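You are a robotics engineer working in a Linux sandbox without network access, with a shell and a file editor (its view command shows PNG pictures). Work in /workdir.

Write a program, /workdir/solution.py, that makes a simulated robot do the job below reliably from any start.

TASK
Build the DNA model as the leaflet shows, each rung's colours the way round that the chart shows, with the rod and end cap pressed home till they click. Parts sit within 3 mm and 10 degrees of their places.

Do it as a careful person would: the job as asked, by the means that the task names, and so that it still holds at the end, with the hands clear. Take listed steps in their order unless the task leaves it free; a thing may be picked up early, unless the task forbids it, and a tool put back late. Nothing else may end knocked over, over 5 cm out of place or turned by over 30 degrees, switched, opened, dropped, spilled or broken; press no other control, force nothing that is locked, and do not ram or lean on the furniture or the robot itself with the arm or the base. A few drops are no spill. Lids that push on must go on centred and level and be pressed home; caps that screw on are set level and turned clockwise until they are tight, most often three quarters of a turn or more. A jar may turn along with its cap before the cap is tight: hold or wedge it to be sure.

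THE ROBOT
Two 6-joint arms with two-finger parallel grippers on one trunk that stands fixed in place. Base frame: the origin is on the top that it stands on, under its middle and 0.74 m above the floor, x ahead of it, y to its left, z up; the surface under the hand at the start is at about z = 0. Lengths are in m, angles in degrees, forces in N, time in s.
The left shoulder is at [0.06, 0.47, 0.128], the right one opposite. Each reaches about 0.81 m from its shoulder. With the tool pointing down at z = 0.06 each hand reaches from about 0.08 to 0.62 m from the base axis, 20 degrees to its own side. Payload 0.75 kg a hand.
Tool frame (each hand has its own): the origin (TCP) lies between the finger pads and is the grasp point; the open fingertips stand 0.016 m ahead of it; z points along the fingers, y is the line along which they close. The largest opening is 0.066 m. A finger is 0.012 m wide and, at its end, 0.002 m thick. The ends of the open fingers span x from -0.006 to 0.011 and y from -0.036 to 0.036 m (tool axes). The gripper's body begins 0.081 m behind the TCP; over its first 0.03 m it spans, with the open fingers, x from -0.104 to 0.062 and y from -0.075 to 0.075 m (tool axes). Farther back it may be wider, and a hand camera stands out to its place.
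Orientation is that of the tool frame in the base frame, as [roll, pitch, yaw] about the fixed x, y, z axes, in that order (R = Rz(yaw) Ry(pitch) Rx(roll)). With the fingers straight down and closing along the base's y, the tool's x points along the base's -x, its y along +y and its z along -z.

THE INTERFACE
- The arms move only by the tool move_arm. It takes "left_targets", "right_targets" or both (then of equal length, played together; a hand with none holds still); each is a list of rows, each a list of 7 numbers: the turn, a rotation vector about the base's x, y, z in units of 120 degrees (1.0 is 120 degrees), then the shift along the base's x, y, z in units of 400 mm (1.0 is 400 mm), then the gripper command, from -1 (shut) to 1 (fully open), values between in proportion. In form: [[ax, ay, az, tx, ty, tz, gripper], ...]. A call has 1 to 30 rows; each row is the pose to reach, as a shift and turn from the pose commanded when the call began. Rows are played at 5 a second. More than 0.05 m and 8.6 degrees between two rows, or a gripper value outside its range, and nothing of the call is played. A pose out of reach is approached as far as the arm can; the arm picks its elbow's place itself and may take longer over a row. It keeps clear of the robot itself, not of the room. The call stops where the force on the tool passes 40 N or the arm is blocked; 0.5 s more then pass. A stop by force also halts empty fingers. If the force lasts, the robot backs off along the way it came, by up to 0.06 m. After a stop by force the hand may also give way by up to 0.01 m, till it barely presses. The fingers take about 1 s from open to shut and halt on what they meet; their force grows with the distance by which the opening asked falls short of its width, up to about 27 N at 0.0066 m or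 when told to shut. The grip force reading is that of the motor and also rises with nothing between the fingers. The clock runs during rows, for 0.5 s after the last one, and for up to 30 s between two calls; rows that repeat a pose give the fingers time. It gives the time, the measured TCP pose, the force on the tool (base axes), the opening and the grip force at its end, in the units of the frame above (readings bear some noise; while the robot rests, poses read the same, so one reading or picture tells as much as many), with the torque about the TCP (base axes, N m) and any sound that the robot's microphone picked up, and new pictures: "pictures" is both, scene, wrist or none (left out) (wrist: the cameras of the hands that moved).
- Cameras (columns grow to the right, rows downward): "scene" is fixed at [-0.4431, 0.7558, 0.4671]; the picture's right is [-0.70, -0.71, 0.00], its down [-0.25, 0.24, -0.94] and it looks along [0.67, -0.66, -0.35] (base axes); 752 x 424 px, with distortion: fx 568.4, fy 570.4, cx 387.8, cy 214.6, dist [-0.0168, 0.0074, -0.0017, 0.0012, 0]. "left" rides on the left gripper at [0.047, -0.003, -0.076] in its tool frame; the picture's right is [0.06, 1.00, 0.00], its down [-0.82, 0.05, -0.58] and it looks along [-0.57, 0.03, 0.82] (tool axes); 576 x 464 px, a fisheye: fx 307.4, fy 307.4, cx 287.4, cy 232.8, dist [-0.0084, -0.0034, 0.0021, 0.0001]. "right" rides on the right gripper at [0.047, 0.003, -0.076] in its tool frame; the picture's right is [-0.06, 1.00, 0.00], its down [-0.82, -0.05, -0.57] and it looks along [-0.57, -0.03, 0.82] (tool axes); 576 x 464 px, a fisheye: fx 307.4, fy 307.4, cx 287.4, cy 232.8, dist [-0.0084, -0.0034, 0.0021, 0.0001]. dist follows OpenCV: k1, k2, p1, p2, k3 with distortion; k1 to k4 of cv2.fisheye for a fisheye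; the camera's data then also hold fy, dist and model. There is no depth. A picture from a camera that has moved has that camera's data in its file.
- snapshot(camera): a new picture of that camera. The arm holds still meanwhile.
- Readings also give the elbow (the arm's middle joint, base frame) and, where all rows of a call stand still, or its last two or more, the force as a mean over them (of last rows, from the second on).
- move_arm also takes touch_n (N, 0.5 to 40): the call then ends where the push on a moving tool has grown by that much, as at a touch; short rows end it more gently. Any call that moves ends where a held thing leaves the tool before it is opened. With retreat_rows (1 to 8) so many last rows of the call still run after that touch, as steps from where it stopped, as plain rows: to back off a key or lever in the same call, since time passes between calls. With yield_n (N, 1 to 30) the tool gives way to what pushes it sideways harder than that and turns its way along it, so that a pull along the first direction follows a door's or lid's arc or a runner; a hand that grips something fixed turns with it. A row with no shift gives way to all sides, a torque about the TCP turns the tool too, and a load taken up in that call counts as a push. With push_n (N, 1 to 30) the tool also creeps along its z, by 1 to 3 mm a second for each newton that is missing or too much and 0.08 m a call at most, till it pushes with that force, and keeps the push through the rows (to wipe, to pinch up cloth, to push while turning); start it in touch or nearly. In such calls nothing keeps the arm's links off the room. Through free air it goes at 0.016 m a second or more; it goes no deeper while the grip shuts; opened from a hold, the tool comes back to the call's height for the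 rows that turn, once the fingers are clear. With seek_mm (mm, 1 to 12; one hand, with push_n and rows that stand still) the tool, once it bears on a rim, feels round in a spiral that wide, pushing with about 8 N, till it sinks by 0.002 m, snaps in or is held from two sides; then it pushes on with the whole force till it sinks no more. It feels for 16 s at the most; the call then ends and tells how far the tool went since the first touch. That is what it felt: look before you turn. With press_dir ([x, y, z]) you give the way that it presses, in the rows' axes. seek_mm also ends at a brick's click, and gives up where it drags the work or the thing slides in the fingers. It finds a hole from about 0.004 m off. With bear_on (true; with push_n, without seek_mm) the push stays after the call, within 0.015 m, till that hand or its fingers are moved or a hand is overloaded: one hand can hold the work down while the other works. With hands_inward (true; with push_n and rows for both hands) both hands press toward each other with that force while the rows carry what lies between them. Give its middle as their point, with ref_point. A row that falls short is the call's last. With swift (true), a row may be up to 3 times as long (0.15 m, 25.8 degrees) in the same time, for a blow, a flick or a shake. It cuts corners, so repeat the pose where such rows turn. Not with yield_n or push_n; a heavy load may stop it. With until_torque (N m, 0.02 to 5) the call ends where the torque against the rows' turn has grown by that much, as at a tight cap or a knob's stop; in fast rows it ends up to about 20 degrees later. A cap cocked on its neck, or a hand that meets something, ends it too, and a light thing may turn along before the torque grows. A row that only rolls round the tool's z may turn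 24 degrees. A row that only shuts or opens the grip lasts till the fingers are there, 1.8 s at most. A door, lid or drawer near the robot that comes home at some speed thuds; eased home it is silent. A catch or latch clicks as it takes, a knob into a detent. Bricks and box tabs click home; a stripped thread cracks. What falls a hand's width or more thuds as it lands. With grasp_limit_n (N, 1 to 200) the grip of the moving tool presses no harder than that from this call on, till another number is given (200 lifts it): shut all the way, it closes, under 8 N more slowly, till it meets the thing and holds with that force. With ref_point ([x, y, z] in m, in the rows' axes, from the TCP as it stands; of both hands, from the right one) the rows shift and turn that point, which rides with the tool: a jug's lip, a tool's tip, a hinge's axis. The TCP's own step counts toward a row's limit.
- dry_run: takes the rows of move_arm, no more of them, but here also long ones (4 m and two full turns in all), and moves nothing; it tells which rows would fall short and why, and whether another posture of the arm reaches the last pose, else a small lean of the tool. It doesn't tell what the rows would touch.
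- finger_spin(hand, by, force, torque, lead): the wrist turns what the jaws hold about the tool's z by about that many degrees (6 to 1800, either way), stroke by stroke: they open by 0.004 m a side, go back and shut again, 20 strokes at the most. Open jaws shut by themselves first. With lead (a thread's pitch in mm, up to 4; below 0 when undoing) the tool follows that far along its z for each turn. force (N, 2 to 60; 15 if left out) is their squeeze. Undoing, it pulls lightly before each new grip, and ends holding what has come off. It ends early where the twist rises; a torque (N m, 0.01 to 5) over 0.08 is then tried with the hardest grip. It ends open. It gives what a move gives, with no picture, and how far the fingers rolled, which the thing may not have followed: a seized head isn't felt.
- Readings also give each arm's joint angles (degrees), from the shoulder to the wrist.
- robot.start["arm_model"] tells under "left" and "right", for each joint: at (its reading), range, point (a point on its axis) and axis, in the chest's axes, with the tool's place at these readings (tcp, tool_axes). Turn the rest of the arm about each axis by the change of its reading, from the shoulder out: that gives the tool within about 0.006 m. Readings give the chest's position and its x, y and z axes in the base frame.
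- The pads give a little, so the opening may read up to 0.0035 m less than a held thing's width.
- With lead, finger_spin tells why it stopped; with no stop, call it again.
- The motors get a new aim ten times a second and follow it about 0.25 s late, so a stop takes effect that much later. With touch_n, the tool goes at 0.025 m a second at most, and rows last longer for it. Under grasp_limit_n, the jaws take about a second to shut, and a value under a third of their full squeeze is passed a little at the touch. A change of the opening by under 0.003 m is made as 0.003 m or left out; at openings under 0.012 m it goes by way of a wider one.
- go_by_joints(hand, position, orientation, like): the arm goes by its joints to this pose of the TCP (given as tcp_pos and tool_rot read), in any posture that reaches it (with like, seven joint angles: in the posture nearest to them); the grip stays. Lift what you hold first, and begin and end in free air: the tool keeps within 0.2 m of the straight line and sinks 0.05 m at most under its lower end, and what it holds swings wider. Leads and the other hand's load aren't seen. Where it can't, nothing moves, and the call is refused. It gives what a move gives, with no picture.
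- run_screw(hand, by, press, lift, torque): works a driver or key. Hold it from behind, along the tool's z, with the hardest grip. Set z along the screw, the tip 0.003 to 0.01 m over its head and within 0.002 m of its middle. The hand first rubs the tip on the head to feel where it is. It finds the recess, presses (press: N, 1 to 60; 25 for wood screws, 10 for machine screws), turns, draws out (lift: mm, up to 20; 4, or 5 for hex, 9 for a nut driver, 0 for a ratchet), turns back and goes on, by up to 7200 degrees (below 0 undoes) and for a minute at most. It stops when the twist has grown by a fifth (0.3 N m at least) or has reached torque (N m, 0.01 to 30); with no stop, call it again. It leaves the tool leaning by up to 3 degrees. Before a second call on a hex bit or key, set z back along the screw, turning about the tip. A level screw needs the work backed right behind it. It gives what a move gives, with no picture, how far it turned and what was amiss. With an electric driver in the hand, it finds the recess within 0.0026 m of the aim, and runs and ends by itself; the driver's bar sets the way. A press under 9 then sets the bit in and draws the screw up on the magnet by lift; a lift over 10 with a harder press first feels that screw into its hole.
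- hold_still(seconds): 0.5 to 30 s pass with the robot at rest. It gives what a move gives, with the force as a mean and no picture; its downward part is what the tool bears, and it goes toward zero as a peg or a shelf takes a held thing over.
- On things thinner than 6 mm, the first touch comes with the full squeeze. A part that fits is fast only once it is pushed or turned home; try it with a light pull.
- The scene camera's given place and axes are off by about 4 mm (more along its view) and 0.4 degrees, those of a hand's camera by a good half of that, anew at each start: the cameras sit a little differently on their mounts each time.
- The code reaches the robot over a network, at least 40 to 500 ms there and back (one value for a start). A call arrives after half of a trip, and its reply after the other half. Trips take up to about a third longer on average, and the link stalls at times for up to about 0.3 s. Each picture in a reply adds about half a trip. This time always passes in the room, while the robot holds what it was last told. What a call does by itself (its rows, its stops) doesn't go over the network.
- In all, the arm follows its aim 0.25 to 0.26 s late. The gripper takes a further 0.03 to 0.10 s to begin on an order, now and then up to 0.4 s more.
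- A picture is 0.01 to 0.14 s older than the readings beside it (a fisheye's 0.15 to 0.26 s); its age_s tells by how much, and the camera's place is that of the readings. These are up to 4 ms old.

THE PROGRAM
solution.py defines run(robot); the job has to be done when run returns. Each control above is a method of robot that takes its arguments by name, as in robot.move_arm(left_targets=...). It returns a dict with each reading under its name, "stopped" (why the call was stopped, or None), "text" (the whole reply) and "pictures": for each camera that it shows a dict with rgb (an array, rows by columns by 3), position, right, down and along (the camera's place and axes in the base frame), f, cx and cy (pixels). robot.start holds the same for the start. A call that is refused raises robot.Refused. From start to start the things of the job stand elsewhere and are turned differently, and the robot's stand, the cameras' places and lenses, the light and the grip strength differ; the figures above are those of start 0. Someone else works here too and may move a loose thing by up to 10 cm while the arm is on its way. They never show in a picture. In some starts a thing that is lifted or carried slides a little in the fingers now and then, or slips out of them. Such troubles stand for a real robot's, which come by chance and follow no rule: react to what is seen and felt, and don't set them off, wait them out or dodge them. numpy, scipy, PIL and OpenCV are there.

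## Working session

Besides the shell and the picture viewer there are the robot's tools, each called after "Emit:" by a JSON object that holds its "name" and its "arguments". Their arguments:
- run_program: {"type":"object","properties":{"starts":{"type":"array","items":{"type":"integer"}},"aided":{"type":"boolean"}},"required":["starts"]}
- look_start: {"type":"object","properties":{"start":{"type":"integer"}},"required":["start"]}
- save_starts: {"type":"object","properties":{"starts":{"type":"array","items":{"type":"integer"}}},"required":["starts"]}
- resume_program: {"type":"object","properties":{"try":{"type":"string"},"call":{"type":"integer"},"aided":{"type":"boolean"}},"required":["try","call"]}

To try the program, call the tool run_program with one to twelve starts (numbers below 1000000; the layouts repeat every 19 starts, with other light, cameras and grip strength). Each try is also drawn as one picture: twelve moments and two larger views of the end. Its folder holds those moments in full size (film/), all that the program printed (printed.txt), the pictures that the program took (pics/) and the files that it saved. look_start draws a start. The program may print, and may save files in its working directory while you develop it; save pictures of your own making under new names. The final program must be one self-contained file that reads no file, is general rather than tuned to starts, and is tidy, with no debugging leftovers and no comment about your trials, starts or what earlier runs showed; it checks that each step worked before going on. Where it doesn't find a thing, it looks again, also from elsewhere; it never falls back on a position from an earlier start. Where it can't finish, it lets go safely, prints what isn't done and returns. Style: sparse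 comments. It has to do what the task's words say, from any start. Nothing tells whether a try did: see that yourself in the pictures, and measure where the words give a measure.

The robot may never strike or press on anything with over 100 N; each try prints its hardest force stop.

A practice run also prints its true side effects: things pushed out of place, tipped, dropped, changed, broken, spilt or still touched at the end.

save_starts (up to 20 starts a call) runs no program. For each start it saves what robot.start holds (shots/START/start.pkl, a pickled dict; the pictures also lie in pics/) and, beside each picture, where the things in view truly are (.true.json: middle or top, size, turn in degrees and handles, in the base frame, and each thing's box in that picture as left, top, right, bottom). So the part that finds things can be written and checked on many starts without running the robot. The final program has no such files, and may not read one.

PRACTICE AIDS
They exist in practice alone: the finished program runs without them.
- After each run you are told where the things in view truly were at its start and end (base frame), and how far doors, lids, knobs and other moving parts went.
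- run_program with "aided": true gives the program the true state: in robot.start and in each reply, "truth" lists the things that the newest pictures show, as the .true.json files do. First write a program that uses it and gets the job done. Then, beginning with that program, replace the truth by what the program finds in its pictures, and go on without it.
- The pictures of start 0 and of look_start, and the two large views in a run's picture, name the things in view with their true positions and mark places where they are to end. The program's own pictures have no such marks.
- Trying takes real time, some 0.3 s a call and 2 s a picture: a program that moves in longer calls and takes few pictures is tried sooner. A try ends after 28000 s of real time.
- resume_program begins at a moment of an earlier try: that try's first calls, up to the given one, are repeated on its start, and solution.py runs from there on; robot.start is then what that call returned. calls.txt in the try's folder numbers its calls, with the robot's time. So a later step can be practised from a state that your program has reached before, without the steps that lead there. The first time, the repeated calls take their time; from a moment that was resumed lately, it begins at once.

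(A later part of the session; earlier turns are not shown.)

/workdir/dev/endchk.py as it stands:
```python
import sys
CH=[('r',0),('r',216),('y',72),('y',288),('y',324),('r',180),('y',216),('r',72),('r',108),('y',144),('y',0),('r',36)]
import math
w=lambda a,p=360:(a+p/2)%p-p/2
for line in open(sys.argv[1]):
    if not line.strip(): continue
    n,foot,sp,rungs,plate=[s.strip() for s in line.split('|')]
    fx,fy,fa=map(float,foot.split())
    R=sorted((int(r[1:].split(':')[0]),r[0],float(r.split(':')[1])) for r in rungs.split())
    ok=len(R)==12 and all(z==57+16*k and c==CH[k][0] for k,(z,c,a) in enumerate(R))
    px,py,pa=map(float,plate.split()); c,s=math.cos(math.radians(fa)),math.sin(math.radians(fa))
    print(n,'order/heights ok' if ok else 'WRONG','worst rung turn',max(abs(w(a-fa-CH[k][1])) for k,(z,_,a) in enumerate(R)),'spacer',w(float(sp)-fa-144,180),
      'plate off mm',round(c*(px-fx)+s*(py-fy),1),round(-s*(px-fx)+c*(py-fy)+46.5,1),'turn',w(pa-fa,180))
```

Emit:
{"name": "run_program", "arguments": {"starts": [319,320,321,322,323,324,325,326,327,328,329,330]}}

```text
start 319: the program ran to its end; ended at 900 s after 531 calls; force stops 0; side effects: none; picture: runs/067_start319/film.png
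truly, at the start (base frame, m): model foot middle [0.173, 0.015, 0.017], turned -111.0 degrees; black spacer middle [0.131, 0.354, 0.01], turned 152.0 degrees; red and green rung middle [0.04, -0.18, 0.012], turned 160.0 degrees; red and green rung middle [0.426, 0.403, 0.012], turned -74.0 degrees; yellow and blue rung middle [0.347, 0.019, 0.012], turned -162.0 degrees; yellow and blue rung middle [0.274, 0.198, 0.012], turned -67.0 degrees; yellow and blue rung middle [0.399, -0.293, 0.012], turned -7.0 degrees; red and green rung middle [0.394, 0.265, 0.012], turned 157.0 degrees; yellow and blue rung middle [0.382, -0.107, 0.012], turned 17.0 degrees; red and green rung middle [0.04, 0.234, 0.012], turned -142.0 degrees; red and green rung middle [0.251, 0.495, 0.012], turned 1.0 degrees; yellow and blue rung middle [0.242, -0.161, 0.012], turned -162.0 degrees; yellow and blue rung middle [0.392, -0.215, 0.012], turned -2.0 degrees; red and green rung middle [0.175, -0.344, 0.012], turned -92.0 degrees; name plate middle [0.322, -0.385, 0.043], turned -7.0 degrees; centre rod middle [0.394, -0.394, 0.13], turned -97.0 degrees
truly, at the end (base frame, m): model foot middle [0.173, 0.015, 0.017], turned -111.0 degrees; black spacer middle [0.173, 0.014, 0.04], turned -147.0 degrees; red and green rung middle [0.173, 0.015, 0.073], turned 105.0 degrees; red and green rung middle [0.172, 0.015, 0.057], turned -111.0 degrees; yellow and blue rung middle [0.172, 0.014, 0.105], turned 177.0 degrees; yellow and blue rung middle [0.173, 0.014, 0.121], turned -147.0 degrees; yellow and blue rung middle [0.173, 0.014, 0.201], turned 33.0 degrees; red and green rung middle [0.173, 0.014, 0.185], turned -4.0 degrees; yellow and blue rung middle [0.173, 0.014, 0.217],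 turned -111.0 degrees; red and green rung middle [0.173, 0.015, 0.169], turned -39.0 degrees; red and green rung middle [0.173, 0.015, 0.137], turned 69.0 degrees; yellow and blue rung middle [0.173, 0.015, 0.089], turned -39.0 degrees; yellow and blue rung middle [0.173, 0.015, 0.153], turned 105.0 degrees; red and green rung middle [0.173, 0.014, 0.233], turned -75.0 degrees; name plate middle [0.131, 0.03, 0.028], turned -111.0 degrees; end cap middle [0.173, 0.015, 0.254], turned -11.0 degrees

start 320: the program ran to its end; ended at 987 s after 591 calls; force stops 0; side effects: none; picture: runs/067_start320/film.png
truly, at the start (base frame, m): model foot middle [0.195, 0.036, 0.017], turned -88.0 degrees; black spacer middle [0.167, 0.207, 0.01], turned -168.0 degrees; red and green rung middle [0.256, -0.496, 0.012], turned 149.0 degrees; red and green rung middle [0.398, 0.356, 0.012], turned 29.0 degrees; yellow and blue rung middle [0.265, 0.494, 0.012], turned -180.0 degrees; yellow and blue rung middle [0.374, 0.154, 0.012], turned 152.0 degrees; yellow and blue rung middle [0.392, -0.253, 0.012], turned 25.0 degrees; red and green rung middle [0.045, 0.262, 0.012], turned 0.0 degrees; yellow and blue rung middle [0.41, 0.016, 0.012], turned -73.0 degrees; red and green rung middle [0.407, 0.461, 0.012], turned -20.0 degrees; red and green rung middle [0.404, 0.248, 0.012], turned 0.0 degrees; yellow and blue rung middle [0.221, -0.114, 0.012], turned -158.0 degrees; yellow and blue rung middle [0.359, -0.121, 0.012], turned -46.0 degrees; red and green rung middle [0.245, -0.258, 0.012], turned -145.0 degrees; name plate middle [0.301, -0.358, 0.043], turned 0.0 degrees; centre rod middle [0.374, -0.358, 0.13], turned -90.0 degrees
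truly, at the end (base frame, m): model foot middle [0.195, 0.036, 0.017], turned -88.0 degrees; black spacer middle [0.195, 0.035, 0.04], turned -124.0 degrees; red and green rung middle [0.195, 0.036, 0.233], turned -52.0 degrees; red and green rung middle [0.195, 0.036, 0.169], turned -14.0 degrees; yellow and blue rung middle [0.195, 0.035, 0.089], turned -13.0 degrees; yellow and blue rung middle [0.195, 0.035, 0.121], turned -123.0 degrees; yellow and blue rung middle [0.195, 0.036, 0.201], turned 56.0 degrees; red and green rung middle [0.194, 0.036, 0.057], turned -87.0 degrees; yellow and blue rung middle [0.195, 0.036, 0.153], turned 129.0 degrees; red and green rung middle [0.195, 0.036, 0.185], turned 21.0 degrees; red and green rung middle [0.195, 0.035, 0.137], turned 93.0 degrees; yellow and blue rung middle [0.195, 0.035, 0.105], turned -158.0 degrees; yellow and blue rung middle [0.195, 0.036, 0.217], turned -88.0 degrees; red and green rung middle [0.195, 0.035, 0.073], turned 129.0 degrees; name plate middle [0.149, 0.034, 0.028], turned -88.0 degrees; end cap middle [0.195, 0.036, 0.254], turned -4.0 degrees

start 321: the program ran to its end; ended at 829 s after 502 calls; force stops 0; side effects: none; picture: runs/067_start321/film.png
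truly, at the start (base frame, m): model foot middle [0.192, -0.039, 0.017], turned 72.0 degrees; black spacer middle [0.242, 0.221, 0.01], turned -119.0 degrees; red and green rung middle [0.277, -0.244, 0.012], turned 167.0 degrees; red and green rung middle [0.419, 0.299, 0.012], turned 67.0 degrees; yellow and blue rung middle [0.325, -0.017, 0.012], turned -85.0 degrees; yellow and blue rung middle [0.371, 0.433, 0.012], turned 147.0 degrees; yellow and blue rung middle [0.426, -0.376, 0.012], turned -5.0 degrees; red and green rung middle [0.294, 0.109, 0.012], turned 172.0 degrees; yellow and blue rung middle [0.421, -0.139, 0.012], turned -180.0 degrees; red and green rung middle [0.153, 0.127, 0.012], turned 144.0 degrees; red and green rung middle [0.438, 0.17, 0.012], turned 24.0 degrees; yellow and blue rung middle [0.441, -0.026, 0.012], turned -112.0 degrees; yellow and blue rung middle [0.428, -0.28, 0.012], turned -2.0 degrees; red and green rung middle [0.287, -0.357, 0.012], turned -26.0 degrees; name plate middle [0.258, -0.467, 0.043], turned 5.0 degrees; centre rod middle [0.33, -0.461, 0.13], turned -85.0 degrees
truly, at the end (base frame, m): model foot middle [0.192, -0.039, 0.017], turned 72.0 degrees; black spacer middle [0.192, -0.039, 0.04], turned -144.0 degrees; red and green rung middle [0.192, -0.039, 0.137], turned -108.0 degrees; red and green rung middle [0.192, -0.039, 0.057], turned 72.0 degrees; yellow and blue rung middle [0.192, -0.039, 0.105], turned 0.0 degrees; yellow and blue rung middle [0.192, -0.039, 0.121], turned 36.0 degrees; yellow and blue rung middle [0.192, -0.039, 0.089], turned 144.0 degrees; red and green rung middle [0.192, -0.039, 0.185], turned -180.0 degrees; yellow and blue rung middle [0.192, -0.039, 0.153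], turned -72.0 degrees; red and green rung middle [0.192, -0.039, 0.169], turned 144.0 degrees; red and green rung middle [0.192, -0.039, 0.233], turned 108.0 degrees; yellow and blue rung middle [0.192, -0.039, 0.201], turned -143.0 degrees; yellow and blue rung middle [0.192, -0.039, 0.217], turned 72.0 degrees; red and green rung middle [0.192, -0.039, 0.073], turned -72.0 degrees; name plate middle [0.235, -0.052, 0.028], turned 72.0 degrees; end cap middle [0.192, -0.039, 0.254], turned 34.0 degrees

start 322: the program ran to its end; ended at 835 s after 510 calls; force stops 0; side effects: none; picture: runs/067_start322/film.png
truly, at the start (base frame, m): model foot middle [0.256, -0.023, 0.017], turned 107.0 degrees; black spacer middle [0.367, 0.467, 0.01], turned -45.0 degrees; red and green rung middle [0.27, -0.254, 0.012], turned -172.0 degrees; red and green rung middle [0.145, 0.168, 0.012], turned 173.0 degrees; yellow and blue rung middle [0.292, 0.202, 0.012], turned -25.0 degrees; yellow and blue rung middle [0.377, 0.365, 0.012], turned 175.0 degrees; yellow and blue rung middle [0.427, -0.306, 0.012], turned -127.0 degrees; red and green rung middle [0.279, 0.115, 0.012], turned 3.0 degrees; yellow and blue rung middle [0.42, -0.193, 0.012], turned 177.0 degrees; red and green rung middle [0.202, 0.4, 0.012], turned -145.0 degrees; red and green rung middle [0.421, 0.15, 0.012], turned 112.0 degrees; yellow and blue rung middle [0.278, -0.154, 0.012], turned 179.0 degrees; yellow and blue rung middle [0.42, -0.114, 0.012], turned -166.0 degrees; red and green rung middle [0.282, -0.35, 0.012], turned 8.0 degrees; name plate middle [0.265, -0.451, 0.043], turned -25.0 degrees; centre rod middle [0.331, -0.482, 0.13], turned -115.0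 degrees
truly, at the end (base frame, m): model foot middle [0.256, -0.023, 0.017], turned 107.0 degrees; black spacer middle [0.256, -0.024, 0.04], turned -109.0 degrees; red and green rung middle [0.256, -0.024, 0.169], turned 179.0 degrees; red and green rung middle [0.256, -0.023, 0.137], turned -74.0 degrees; yellow and blue rung middle [0.256, -0.023, 0.105], turned 34.0 degrees; yellow and blue rung middle [0.256, -0.023, 0.121], turned 69.0 degrees; yellow and blue rung middle [0.256, -0.023, 0.201], turned -109.0 degrees; red and green rung middle [0.256, -0.024, 0.073], turned -37.0 degrees; yellow and blue rung middle [0.256, -0.023, 0.153], turned -38.0 degrees; red and green rung middle [0.256, -0.023, 0.185], turned -145.0 degrees; red and green rung middle [0.256, -0.023, 0.057], turned 107.0 degrees; yellow and blue rung middle [0.256, -0.024, 0.089], turned 178.0 degrees; yellow and blue rung middle [0.256, -0.023, 0.217], turned 107.0 degrees; red and green rung middle [0.257, -0.023, 0.233], turned 143.0 degrees; name plate middle [0.301, -0.01, 0.028], turned -73.0 degrees; centre rod middle [0.256, -0.023, 0.134], turned -28.0 degrees

start 323: the program ran to its end; ended at 1170 s after 566 calls; force stops 0; side effects: none; picture: runs/067_start323/film.png
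truly, at the start (base frame, m): model foot middle [0.131, -0.013, 0.017], turned 101.0 degrees; black spacer middle [0.362, 0.131, 0.01], turned -149.0 degrees; red and green rung middle [0.141, -0.232, 0.012], turned -167.0 degrees; red and green rung middle [0.349, 0.361, 0.012], turned -85.0 degrees; yellow and blue rung middle [0.152, 0.183, 0.012], turned 5.0 degrees; yellow and blue rung middle [0.317, 0.044, 0.012], turned -9.0 degrees; yellow and blue rung middle [0.341, -0.511, 0.012], turned -34.0 degrees; red and green rung middle [0.179, 0.115, 0.012], turned 3.0 degrees; yellow and blue rung middle [0.303, -0.081, 0.012], turned -58.0 degrees; red and green rung middle [0.202, 0.267, 0.012], turned -1.0 degrees; red and green rung middle [0.324, 0.19, 0.012], turned 0.0 degrees; yellow and blue rung middle [0.116, -0.151, 0.012], turned -2.0 degrees; yellow and blue rung middle [0.314, -0.206, 0.012], turned 166.0 degrees; red and green rung middle [0.029, -0.345, 0.012], turned 2.0 degrees; name plate middle [0.238, -0.363, 0.043], turned -13.0 degrees; centre rod middle [0.309, -0.379, 0.13], turned -103.0 degrees
truly, at the end (base frame, m): model foot middle [0.131, -0.014, 0.017], turned 101.0 degrees; black spacer middle [0.13, -0.014, 0.04], turned -115.0 degrees; red and green rung middle [0.13, -0.014, 0.073], turned -44.0 degrees; red and green rung middle [0.13, -0.014, 0.185], turned -151.0 degrees; yellow and blue rung middle [0.131, -0.014, 0.105], turned 29.0 degrees; yellow and blue rung middle [0.131, -0.014, 0.121], turned 65.0 degrees; yellow and blue rung middle [0.13, -0.014, 0.153], turned -43.0 degrees; red and green rung middle [0.131, -0.014, 0.057], turned 101.0 degrees; yellow and blue rung middle [0.131, -0.014, 0.217],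 turned 101.0 degrees; red and green rung middle [0.13, -0.014, 0.169], turned 174.0 degrees; red and green rung middle [0.131, -0.014, 0.137], turned -79.0 degrees; yellow and blue rung middle [0.131, -0.014, 0.089], turned 173.0 degrees; yellow and blue rung middle [0.131, -0.014, 0.201], turned -115.0 degrees; red and green rung middle [0.131, -0.014, 0.233], turned 137.0 degrees; name plate middle [0.177, -0.004, 0.028], turned -79.0 degrees; end cap middle [0.131, -0.014, 0.254], turned 178.0 degrees

start 324: the program ran to its end; ended at 1237 s after 729 calls; force stops 0; side effects: none; picture: runs/067_start324/film.png
truly, at the start (base frame, m): model foot middle [0.267, -0.002, 0.017], turned -83.0 degrees; black spacer middle [0.403, 0.501, 0.01], turned -86.0 degrees; red and green rung middle [0.24, -0.223, 0.012], turned -169.0 degrees; red and green rung middle [0.138, 0.358, 0.012], turned 5.0 degrees; yellow and blue rung middle [0.281, 0.235, 0.012], turned -6.0 degrees; yellow and blue rung middle [0.424, 0.078, 0.012], turned -80.0 degrees; yellow and blue rung middle [0.383, -0.313, 0.012], turned 1.0 degrees; red and green rung middle [0.273, 0.13, 0.012], turned -4.0 degrees; yellow and blue rung middle [0.385, -0.06, 0.012], turned 89.0 degrees; red and green rung middle [0.297, 0.343, 0.012], turned 21.0 degrees; red and green rung middle [0.423, 0.234, 0.012], turned -18.0 degrees; yellow and blue rung middle [0.276, -0.141, 0.012], turned 171.0 degrees; yellow and blue rung middle [0.433, -0.191, 0.012], turned -10.0 degrees; red and green rung middle [0.177, -0.377, 0.012], turned 81.0 degrees; name plate middle [0.378, -0.4, 0.043], turned -1.0 degrees; centre rod middle [0.451, -0.401, 0.13], turned -91.0 degrees
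truly, at the end (base frame, m): model foot middle [0.267, -0.002, 0.017], turned -83.0 degrees; black spacer middle [0.268, -0.002, 0.04], turned -118.0 degrees; red and green rung middle [0.268, -0.002, 0.057], turned -83.0 degrees; red and green rung middle [0.267, -0.002, 0.233], turned -49.0 degrees; yellow and blue rung middle [0.268, -0.002, 0.089], turned -10.0 degrees; yellow and blue rung middle [0.268, -0.002, 0.217], turned -84.0 degrees; yellow and blue rung middle [0.268, -0.002, 0.201], turned 60.0 degrees; red and green rung middle [0.267, -0.002, 0.137], turned 97.0 degrees; yellow and blue rung middle [0.268, -0.002, 0.121], turned -119.0 degrees; red and green rung middle [0.268, -0.002, 0.073], turned 133.0 degrees; red and green rung middle [0.268, -0.002, 0.169], turned -12.0 degrees; yellow and blue rung middle [0.268, -0.002, 0.105], turned -154.0 degrees; yellow and blue rung middle [0.268, -0.002, 0.153], turned 133.0 degrees; red and green rung middle [0.268, -0.002, 0.185], turned 24.0 degrees; name plate middle [0.222, -0.007, 0.028], turned 97.0 degrees; end cap middle [0.267, -0.002, 0.254], turned -132.0 degrees

start 325: the program ran to its end; ended at 976 s after 568 calls; force stops 0; side effects: none; picture: runs/067_start325/film.png
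truly, at the start (base frame, m): model foot middle [0.239, -0.009, 0.017], turned -96.0 degrees; black spacer middle [0.41, 0.391, 0.01], turned 177.0 degrees; red and green rung middle [0.214, -0.255, 0.012], turned 176.0 degrees; red and green rung middle [0.411, 0.303, 0.012], turned -8.0 degrees; yellow and blue rung middle [0.219, 0.194, 0.012], turned 179.0 degrees; yellow and blue rung middle [0.44, 0.084, 0.012], turned 177.0 degrees; yellow and blue rung middle [0.395, -0.309, 0.012], turned 12.0 degrees; red and green rung middle [0.234, 0.119, 0.012], turned -10.0 degrees; yellow and blue rung middle [0.428, 0.015, 0.012], turned -2.0 degrees; red and green rung middle [0.138, 0.313, 0.012], turned -64.0 degrees; red and green rung middle [0.431, 0.228, 0.012], turned -7.0 degrees; yellow and blue rung middle [0.227, -0.155, 0.012], turned 151.0 degrees; yellow and blue rung middle [0.398, -0.199, 0.012], turned -1.0 degrees; red and green rung middle [0.212, -0.38, 0.012], turned 142.0 degrees; name plate middle [0.351, -0.408, 0.043], turned -11.0 degrees; centre rod middle [0.423, -0.421, 0.13], turned -101.0 degrees
truly, at the end (base frame, m): model foot middle [0.239, -0.01, 0.017], turned -95.0 degrees; black spacer middle [0.238, -0.01, 0.04], turned 49.0 degrees; red and green rung middle [0.239, -0.01, 0.185], turned 13.0 degrees; red and green rung middle [0.239, -0.01, 0.233], turned -59.0 degrees; yellow and blue rung middle [0.239, -0.01, 0.121], turned -131.0 degrees; yellow and blue rung middle [0.239, -0.01, 0.105], turned -167.0 degrees; yellow and blue rung middle [0.239, -0.01, 0.201], turned 49.0 degrees; red and green rung middle [0.238, -0.01, 0.057], turned -95.0 degrees; yellow and blue rung middle [0.238, -0.01, 0.217], turned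 -95.0 degrees; red and green rung middle [0.239, -0.01, 0.137], turned 85.0 degrees; red and green rung middle [0.239, -0.01, 0.169], turned -23.0 degrees; yellow and blue rung middle [0.239, -0.01, 0.089], turned -23.0 degrees; yellow and blue rung middle [0.239, -0.01, 0.153], turned 121.0 degrees; red and green rung middle [0.239, -0.01, 0.073], turned 121.0 degrees; name plate middle [0.192, -0.005, 0.028], turned 85.0 degrees; end cap middle [0.239, -0.01, 0.254], turned -32.0 degrees

start 326: the program ran to its end; ended at 1254 s after 632 calls; force stops 0; side effects: none; picture: runs/067_start326/film.png
truly, at the start (base frame, m): model foot middle [0.234, -0.009, 0.017], turned -19.0 degrees; black spacer middle [0.12, 0.298, 0.01], turned -66.0 degrees; red and green rung middle [0.144, -0.169, 0.012], turned -41.0 degrees; red and green rung middle [0.38, 0.407, 0.012], turned 121.0 degrees; yellow and blue rung middle [0.283, 0.137, 0.012], turned 8.0 degrees; yellow and blue rung middle [0.437, 0.091, 0.012], turned 170.0 degrees; yellow and blue rung middle [0.443, -0.264, 0.012], turned 10.0 degrees; red and green rung middle [0.418, 0.208, 0.012], turned 77.0 degrees; yellow and blue rung middle [0.397, -0.044, 0.012], turned -127.0 degrees; red and green rung middle [0.217, 0.438, 0.012], turned -161.0 degrees; red and green rung middle [0.142, 0.174, 0.012], turned -119.0 degrees; yellow and blue rung middle [0.395, -0.149, 0.012], turned 0.0 degrees; yellow and blue rung middle [0.442, -0.529, 0.012], turned 9.0 degrees; red and green rung middle [0.256, -0.416, 0.012], turned 95.0 degrees; name plate middle [0.406, -0.406, 0.043], turned 5.0 degrees; centre rod middle [0.479, -0.4, 0.13], turned -85.0 degrees
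truly, at the end (base frame, m): model foot middle [0.234, -0.01, 0.017], turned -19.0 degrees; black spacer middle [0.234, -0.01, 0.04], turned 125.0 degrees; red and green rung middle [0.234, -0.01, 0.057], turned -19.0 degrees; red and green rung middle [0.234, -0.01, 0.137], turned 160.0 degrees; yellow and blue rung middle [0.234, -0.01, 0.105], turned -92.0 degrees; yellow and blue rung middle [0.234, -0.01, 0.201], turned 124.0 degrees; yellow and blue rung middle [0.234, -0.01, 0.089], turned 52.0 degrees; red and green rung middle [0.234, -0.01, 0.169], turned 51.0 degrees; yellow and blue rung middle [0.234, -0.01, 0.121], turned -55.0 degrees; red and green rung middle [0.234, -0.01, 0.233], turned 17.0 degrees; red and green rung middle [0.234, -0.01, 0.185], turned 87.0 degrees; yellow and blue rung middle [0.234, -0.01, 0.153], turned -164.0 degrees; yellow and blue rung middle [0.234, -0.01, 0.217], turned -19.0 degrees; red and green rung middle [0.234, -0.01, 0.073], turned -164.0 degrees; name plate middle [0.218, -0.053, 0.028], turned -20.0 degrees; end cap middle [0.234, -0.01, 0.254], turned 75.0 degrees

start 327: the program ran to its end; ended at 906 s after 547 calls; force stops 0; side effects: none; picture: runs/067_start327/film.png
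truly, at the start (base frame, m): model foot middle [0.421, 0.037, 0.017], turned -100.0 degrees; black spacer middle [0.203, 0.395, 0.01], turned -20.0 degrees; red and green rung middle [0.288, -0.196, 0.012], turned -85.0 degrees; red and green rung middle [0.388, 0.305, 0.012], turned -4.0 degrees; yellow and blue rung middle [0.421, 0.495, 0.012], turned -170.0 degrees; yellow and blue rung middle [0.432, 0.169, 0.012], turned -173.0 degrees; yellow and blue rung middle [0.323, -0.468, 0.012], turned 38.0 degrees; red and green rung middle [0.395, 0.39, 0.012], turned -159.0 degrees; yellow and blue rung middle [0.436, -0.116, 0.012], turned 179.0 degrees; red and green rung middle [0.147, 0.286, 0.012], turned 111.0 degrees; red and green rung middle [0.424, 0.24, 0.012], turned 0.0 degrees; yellow and blue rung middle [0.221, 0.016, 0.012], turned -118.0 degrees; yellow and blue rung middle [0.464, -0.206, 0.012], turned -4.0 degrees; red and green rung middle [0.2, -0.327, 0.012], turned -77.0 degrees; name plate middle [0.387, -0.342, 0.043], turned 34.0 degrees; centre rod middle [0.447, -0.301, 0.13], turned -56.0 degrees
truly, at the end (base frame, m): model foot middle [0.421, 0.037, 0.017], turned -100.0 degrees; black spacer middle [0.421, 0.037, 0.04], turned -137.0 degrees; red and green rung middle [0.421, 0.037, 0.137], turned 80.0 degrees; red and green rung middle [0.421, 0.037, 0.233], turned -64.0 degrees; yellow and blue rung middle [0.422, 0.037, 0.201], turned 44.0 degrees; yellow and blue rung middle [0.421, 0.037, 0.105], turned -172.0 degrees; yellow and blue rung middle [0.421, 0.037, 0.217], turned -100.0 degrees; red and green rung middle [0.421, 0.037, 0.073], turned 114.0 degrees; yellow and blue rung middle [0.421, 0.037, 0.121],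 turned -136.0 degrees; red and green rung middle [0.421, 0.037, 0.057], turned -101.0 degrees; red and green rung middle [0.422, 0.037, 0.169], turned -28.0 degrees; yellow and blue rung middle [0.421, 0.037, 0.089], turned -29.0 degrees; yellow and blue rung middle [0.421, 0.037, 0.153], turned 116.0 degrees; red and green rung middle [0.421, 0.037, 0.185], turned 8.0 degrees; name plate middle [0.376, 0.045, 0.028], turned 80.0 degrees; end cap middle [0.421, 0.037, 0.254], turned -94.0 degrees

start 328: the program ran to its end; ended at 942 s after 599 calls; force stops 0; side effects: none; picture: runs/067_start328/film.png
truly, at the start (base frame, m): model foot middle [0.139, 0.046, 0.017], turned -90.0 degrees; black spacer middle [0.251, 0.345, 0.01], turned -87.0 degrees; red and green rung middle [0.232, -0.214, 0.012], turned -14.0 degrees; red and green rung middle [0.406, 0.276, 0.012], turned -126.0 degrees; yellow and blue rung middle [0.251, 0.273, 0.012], turned 3.0 degrees; yellow and blue rung middle [0.404, 0.172, 0.012], turned 174.0 degrees; yellow and blue rung middle [0.376, -0.272, 0.012], turned -3.0 degrees; red and green rung middle [0.251, 0.187, 0.012], turned -25.0 degrees; yellow and blue rung middle [0.383, -0.119, 0.012], turned -13.0 degrees; red and green rung middle [0.408, 0.403, 0.012], turned 179.0 degrees; red and green rung middle [0.364, 0.031, 0.012], turned -111.0 degrees; yellow and blue rung middle [0.162, -0.103, 0.012], turned 149.0 degrees; yellow and blue rung middle [0.389, -0.195, 0.012], turned -1.0 degrees; red and green rung middle [0.201, -0.377, 0.012], turned -103.0 degrees; name plate middle [0.336, -0.356, 0.043], turned -6.0 degrees; centre rod middle [0.408, -0.363, 0.13], turned -96.0 degrees
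truly, at the end (base frame, m): model foot middle [0.139, 0.047, 0.017], turned -90.0 degrees; black spacer middle [0.139, 0.047, 0.04], turned -127.0 degrees; red and green rung middle [0.139, 0.046, 0.073], turned 126.0 degrees; red and green rung middle [0.139, 0.046, 0.185], turned 17.0 degrees; yellow and blue rung middle [0.139, 0.047, 0.105], turned -162.0 degrees; yellow and blue rung middle [0.139, 0.046, 0.217], turned -91.0 degrees; yellow and blue rung middle [0.139, 0.046, 0.201], turned 52.0 degrees; red and green rung middle [0.139, 0.047, 0.057], turned -90.0 degrees; yellow and blue rung middle [0.139, 0.046, 0.089], turned -18.0 degrees; red and green rung middle [0.139, 0.046, 0.233], turned -54.0 degrees; red and green rung middle [0.139, 0.046, 0.169], turned -18.0 degrees; yellow and blue rung middle [0.139, 0.047, 0.121], turned -126.0 degrees; yellow and blue rung middle [0.139, 0.046, 0.153], turned 126.0 degrees; red and green rung middle [0.139, 0.047, 0.137], turned 90.0 degrees; name plate middle [0.093, 0.046, 0.028], turned -90.0 degrees; end cap middle [0.139, 0.047, 0.254], turned -115.0 degrees

start 329: the program ran to its end; ended at 992 s after 563 calls; force stops 0; side effects: none; picture: runs/067_start329/film.png
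truly, at the start (base frame, m): model foot middle [0.244, -0.025, 0.017], turned -81.0 degrees; black spacer middle [0.406, 0.411, 0.01], turned -71.0 degrees; red and green rung middle [0.269, -0.253, 0.012], turned -178.0 degrees; red and green rung middle [0.222, 0.24, 0.012], turned 30.0 degrees; yellow and blue rung middle [0.138, 0.347, 0.012], turned 170.0 degrees; yellow and blue rung middle [0.42, -0.033, 0.012], turned -144.0 degrees; yellow and blue rung middle [0.265, -0.546, 0.012], turned 178.0 degrees; red and green rung middle [0.219, 0.138, 0.012], turned 7.0 degrees; yellow and blue rung middle [0.402, -0.146, 0.012], turned 158.0 degrees; red and green rung middle [0.422, 0.091, 0.012], turned 169.0 degrees; red and green rung middle [0.381, 0.255, 0.012], turned -114.0 degrees; yellow and blue rung middle [0.237, -0.163, 0.012], turned 167.0 degrees; yellow and blue rung middle [0.435, -0.276, 0.012], turned -32.0 degrees; red and green rung middle [0.171, -0.352, 0.012], turned 132.0 degrees; name plate middle [0.355, -0.381, 0.043], turned 1.0 degrees; centre rod middle [0.428, -0.38, 0.13], turned -89.0 degrees
truly, at the end (base frame, m): model foot middle [0.244, -0.025, 0.017], turned -81.0 degrees; black spacer middle [0.244, -0.025, 0.04], turned -117.0 degrees; red and green rung middle [0.244, -0.025, 0.185], turned 28.0 degrees; red and green rung middle [0.244, -0.025, 0.137], turned 99.0 degrees; yellow and blue rung middle [0.243, -0.025, 0.217], turned -81.0 degrees; yellow and blue rung middle [0.244, -0.025, 0.121], turned -117.0 degrees; yellow and blue rung middle [0.244, -0.025, 0.089], turned -9.0 degrees; red and green rung middle [0.244, -0.025, 0.073], turned 135.0 degrees; yellow and blue rung middle [0.244, -0.025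, 0.153], turned 135.0 degrees; red and green rung middle [0.243, -0.025, 0.169], turned -9.0 degrees; red and green rung middle [0.243, -0.025, 0.057], turned -81.0 degrees; yellow and blue rung middle [0.243, -0.025, 0.105], turned -153.0 degrees; yellow and blue rung middle [0.243, -0.025, 0.201], turned 63.0 degrees; red and green rung middle [0.243, -0.025, 0.233], turned -45.0 degrees; name plate middle [0.198, -0.033, 0.028], turned 99.0 degrees; end cap middle [0.244, -0.025, 0.254], turned -43.0 degrees

start 330: the program ran to its end; ended at 1064 s after 555 calls; force stops 0; side effects: none; picture: runs/067_start330/film.png
truly, at the start (base frame, m): model foot middle [0.249, -0.059, 0.017], turned -87.0 degrees; black spacer middle [0.169, 0.081, 0.01], turned 42.0 degrees; red and green rung middle [0.213, -0.412, 0.012], turned 80.0 degrees; red and green rung middle [0.421, 0.259, 0.012], turned -4.0 degrees; yellow and blue rung middle [0.153, 0.17, 0.012], turned 6.0 degrees; yellow and blue rung middle [0.457, 0.088, 0.012], turned 135.0 degrees; yellow and blue rung middle [0.348, -0.357, 0.012], turned 0.0 degrees; red and green rung middle [0.312, 0.079, 0.012], turned 7.0 degrees; yellow and blue rung middle [0.423, -0.196, 0.012], turned -177.0 degrees; red and green rung middle [0.305, 0.466, 0.012], turned 9.0 degrees; red and green rung middle [0.185, 0.287, 0.012], turned -175.0 degrees; yellow and blue rung middle [0.288, -0.232, 0.012], turned -122.0 degrees; yellow and blue rung middle [0.429, -0.059, 0.012], turned 48.0 degrees; red and green rung middle [0.441, -0.288, 0.012], turned -1.0 degrees; name plate middle [0.369, -0.441, 0.043], turned 0.0 degrees; centre rod middle [0.442, -0.44, 0.13], turned -90.0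 degrees
truly, at the end (base frame, m): model foot middle [0.25, -0.059, 0.017], turned -87.0 degrees; black spacer middle [0.249, -0.059, 0.04], turned 58.0 degrees; red and green rung middle [0.249, -0.059, 0.233], turned -51.0 degrees; red and green rung middle [0.249, -0.059, 0.169], turned -14.0 degrees; yellow and blue rung middle [0.25, -0.059, 0.089], turned -13.0 degrees; yellow and blue rung middle [0.249, -0.059, 0.217], turned -87.0 degrees; yellow and blue rung middle [0.25, -0.059, 0.105], turned -158.0 degrees; red and green rung middle [0.249, -0.059, 0.185], turned 21.0 degrees; yellow and blue rung middle [0.25, -0.059, 0.201], turned 57.0 degrees; red and green rung middle [0.25, -0.059, 0.073], turned 132.0 degrees; red and green rung middle [0.25, -0.059, 0.057], turned -85.0 degrees; yellow and blue rung middle [0.25, -0.059, 0.121], turned -123.0 degrees; yellow and blue rung middle [0.249, -0.059, 0.153], turned 130.0 degrees; red and green rung middle [0.25, -0.059, 0.137], turned 93.0 degrees; name plate middle [0.204, -0.061, 0.028], turned 93.0 degrees; end cap middle [0.25, -0.059, 0.254], turned -122.0 degrees
```

```bash
cd /workdir; cat > dev/e067.txt <<'EOF'
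319|173 15 -111|-147|r73:105 r57:-111 y105:177 y121:-147 y201:33 r185:-4 y217:-111 r169:-39 r137:69 y89:-39 y153:105 r233:-75|131 30 -111
320|195 36 -88|-124|r233:-52 r169:-14 y89:-13 y121:-123 y201:56 r57:-87 y153:129 r185:21 r137:93 y105:-158 y217:-88 r73:129|149 34 -88
321|192 -39 72|-144|r137:-108 r57:72 y105:0 y121:36 y89:144 r185:-180 y153:-72 r169:144 r233:108 y201:-143 y217:72 r73:-72|235 -52 72
322|256 -23 107|-109|r169:179 r137:-74 y105:34 y121:69 y201:-109 r73:-37 y153:-38 r185:-145 r57:107 y89:178 y217:107 r233:143|301 -10 -73
323|131 -14 101|-115|r73:-44 r185:-151 y105:29 y121:65 y153:-43 r57:101 y217:101 r169:174 r137:-79 y89:173 y201:-115 r233:137|177 -4 -79
324|267 -2 -83|-118|r57:-83 r233:-49 y89:-10 y217:-84 y201:60 r137:97 y121:-119 r73:133 r169:-12 y105:-154 y153:133 r185:24|222 -7 97
325|239 -10 -95|49|r185:13 r233:-59 y121:-131 y105:-167 y201:49 r57:-95 y217:-95 r137:85 r169:-23 y89:-23 y153:121 r73:121|192 -5 85
326|234 -10 -19|125|r57:-19 r137:160 y105:-92 y201:124 y89:52 r169:51 y121:-55 r233:17 r185:87 y153:-164 y217:-19 r73:-164|218 -53 -20
327|421 37 -100|-137|r137:80 r233:-64 y201:44 y105:-172 y217:-100 r73:114 y121:-136 r57:-101 r169:-28 y89:-29 y153:116 r185:8|376 45 80
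328|139 47 -90|-127|r73:126 r185:17 y105:-162 y217:-91 y201:52 r57:-90 y89:-18 r233:-54 r169:-18 y121:-126 y153:126 r137:90|93 46 -90
329|244 -25 -81|-117|r185:28 r137:99 y217:-81 y121:-117 y89:-9 r73:135 y153:135 r169:-9 r57:-81 y105:-153 y201:63 r233:-45|198 -33 99
330|250 -59 -87|58|r233:-51 r169:-14 y89:-13 y217:-87 y105:-158 r185:21 y201:57 r73:132 r57:-85 y121:-123 y153:130 r137:93|204 -61 93
EOF
python3 dev/endchk.py dev/e067.txt; for d in runs/067_start*; do echo $d printed=$(wc -c < $d/printed.txt) recoveries=$(grep -c hold_still $d/calls.txt); done; tail -12 runs/067_start324/calls.txt | cut -c1-200; grep -il "click\|snap " runs/067_start324/*.txt; ls runs/067_start324 runs/067_start324/film
```

```text
319 order/heights ok worst rung turn 1.0 spacer 0.0 plate off mm 1.0 1.9 turn 0.0
320 order/heights ok worst rung turn 3.0 spacer 0.0 plate off mm 0.4 0.5 turn 0.0
321 order/heights ok worst rung turn 1.0 spacer 0.0 plate off mm 0.9 1.6 turn 0.0
322 order/heights ok worst rung turn 2.0 spacer 0.0 plate off mm -0.7 -0.3 turn 0.0
323 order/heights ok worst rung turn 1.0 spacer 0.0 plate off mm 1.0 -0.6 turn 0.0
324 order/heights ok worst rung turn 2.0 spacer 1.0 plate off mm -0.5 1.2 turn 0.0
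325 order/heights ok worst rung turn 0.0 spacer 0.0 plate off mm -0.9 -0.8 turn 0.0
326 order/heights ok worst rung turn 2.0 spacer 0.0 plate off mm -1.1 0.6 turn -1.0
327 order/heights ok worst rung turn 2.0 spacer -1.0 plate off mm -0.1 0.8 turn 0.0
328 order/heights ok worst rung turn 2.0 spacer -1.0 plate off mm 1.0 0.5 turn 0.0
329 order/heights ok worst rung turn 1.0 spacer 0.0 plate off mm 0.7 -0.2 turn 0.0
330 order/heights ok worst rung turn 3.0 spacer 1.0 plate off mm -0.4 0.5 turn 0.0
runs/067_start319 printed=0 recoveries=0
runs/067_start320 printed=0 recoveries=0
runs/067_start321 printed=0 recoveries=0
runs/067_start322 printed=0 recoveries=0
runs/067_start323 printed=0 recoveries=0
runs/067_start324 printed=0 recoveries=1
runs/067_start325 printed=0 recoveries=2
runs/067_start326 printed=0 recoveries=0
runs/067_start327 printed=0 recoveries=0
runs/067_start328 printed=0 recoveries=0
runs/067_start329 printed=0 recoveries=0
runs/067_start330 printed=0 recoveries=0
718 1217.4 s move_arm
719 1218.5 s move_arm
720 1220.3 s move_arm
721 1221.9 s move_arm
722 1222.9 s move_arm
723 1224.0 s move_arm
724 1225.0 s move_arm
725 1226.0 s move_arm
726 1227.6 s move_arm
727 1229.3 s move_arm
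728 1229.4 s snapshot
729 1237.2 s move_arm
runs/067_start324:
calls.txt
film
film.png
pics
printed.txt
solution.py

runs/067_start324/film:
00_0s.png
01_47s.png
02_103s.png
03_151s.png
04_211s.png
05_294s.png
06_410s.png
07_568s.png
08_784s.png
09_918s.png
10_1077s.png
11_1237s.png
```

View /workdir/runs/067_start322/film.png

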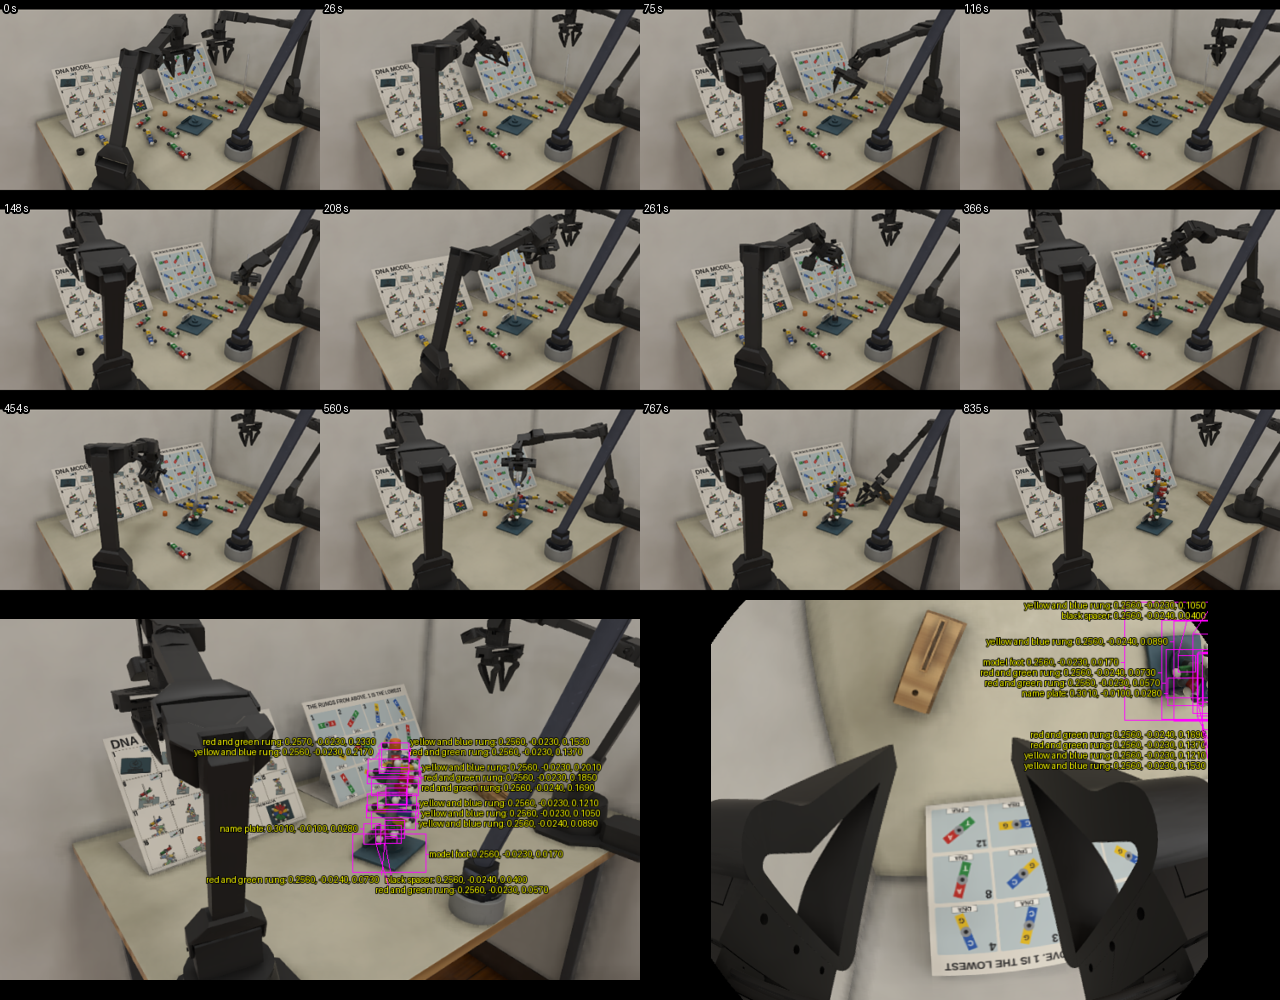

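```bash
cd /workdir; for s in 324 325; do echo == $s; grep -n -B7 -A1 hold_still runs/067_start$s/calls.txt | cut -c1-160; ls runs/067_start$s/pics | grep png | tr '\n' ' ' | cut -c1-1500; echo; done
```

```text
== 324
315-315 521.9 s snapshot
316-316 523.6 s move_arm
317-317 524.8 s move_arm
318-318 525.8 s move_arm
319-319 526.8 s move_arm
320-320 528.4 s move_arm
321-321 530.1 s move_arm
322:322 531.7 s hold_still
323-323 535.6 s move_arm
000_left.png 000_right.png 000_scene.png 007_left.png 010_left.png 012_left.png 014_left.png 017_left.png 019_left.png 022_left.png 024_left.png 028_left.png 030_left.png 035_right.png 038_right.png 040_right.png 042_right.png 045_right.png 047_right.png 050_right.png 052_right.png 056_right.png 058_right.png 064_right.png 075_right.png 084_right.png 091_right.png 094_right.png 103_right.png 113_right.png 124_right.png 130_left.png 132_left.png 142_left.png 152_left.png 169_left.png 184_left.png 189_right.png 200_right.png 209_right.png 225_right.png 228_left.png 239_left.png 249_left.png 251_left.png 260_left.png 270_left.png 285_left.png 288_left.png 297_left.png 312_left.png 317_right.png 325_right.png 335_right.png 349_right.png 355_right.png 366_left.png 368_left.png 370_left.png 372_left.png 374_left.png 376_left.png 379_right.png 381_right.png 383_right.png 385_right.png 387_right.png 390_right.png 393_right.png 397_right.png 400_right.png 404_right.png 407_right.png 425_right.png 433_right.png 446_right.png 452_left.png 471_left.png 479_left.png 493_left.png 496_right.png 505_right.png 515_right.png 528_right.png 532_left.png 542_left.png 555_left.png 561_right.png 577_right.png 580_left.png 582_left.png 584_left.png 586_left.png 588_left.png 591_left.png 594_right.png 596_right.png 598_right.png 600_right.png 602_right.png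 604_right.png 606_right.png 608_right.png 610_right.png 614_right.png 623_right.png 636_right.png 639_right.png 648_right.png 657_right.png 666_ri

== 325
107-107 188.2 s move_arm
108-108 194.9 s move_arm
109-109 195.9 s move_arm
110-110 198.5 s move_arm
111-111 198.6 s snapshot
112-112 200.9 s move_arm
113-113 201.0 s snapshot
114:114 202.8 s hold_still
115-115 205.4 s move_arm
--
142-142 242.6 s snapshot
143-143 248.6 s move_arm
144-144 248.8 s snapshot
145-145 252.6 s move_arm
146-146 252.8 s snapshot
147-147 258.5 s move_arm
148-148 258.6 s snapshot
149:149 260.7 s hold_still
150-150 263.2 s move_arm
000_left.png 000_right.png 000_scene.png 007_left.png 010_left.png 012_left.png 014_left.png 017_left.png 019_left.png 022_left.png 024_left.png 028_left.png 030_left.png 036_right.png 039_right.png 041_right.png 043_right.png 046_right.png 048_right.png 051_right.png 053_right.png 057_right.png 059_right.png 066_right.png 077_right.png 089_right.png 096_right.png 099_right.png 108_right.png 118_right.png 129_right.png 136_left.png 138_left.png 141_left.png 143_left.png 146_left.png 148_left.png 150_left.png 152_left.png 156_right.png 158_right.png 160_right.png 162_right.png 164_right.png 168_left.png 170_left.png 173_left.png 175_left.png 177_left.png 181_left.png 183_left.png 185_left.png 187_left.png 189_left.png 191_left.png 195_right.png 197_right.png 199_right.png 201_right.png 204_right.png 206_right.png 209_left.png 227_left.png 236_left.png 253_left.png 255_left.png 265_left.png 280_left.png 283_right.png 293_right.png 308_right.png 313_right.png 322_right.png 336_right.png 341_left.png 349_left.png 364_left.png 369_left.png 378_left.png 391_left.png 396_left.png 404_left.png 418_left.png 421_right.png 432_right.png 445_right.png 448_left.png 458_left.png 471_left.png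 477_right.png 485_right.png 498_right.png 502_right.png 510_right.png 522_right.png 528_left.png 544_left.png 555_left.png 567_left.png 572_left.png 582_left.png 594_left.png 598_left.png 606_left.png 621_left.png 
```

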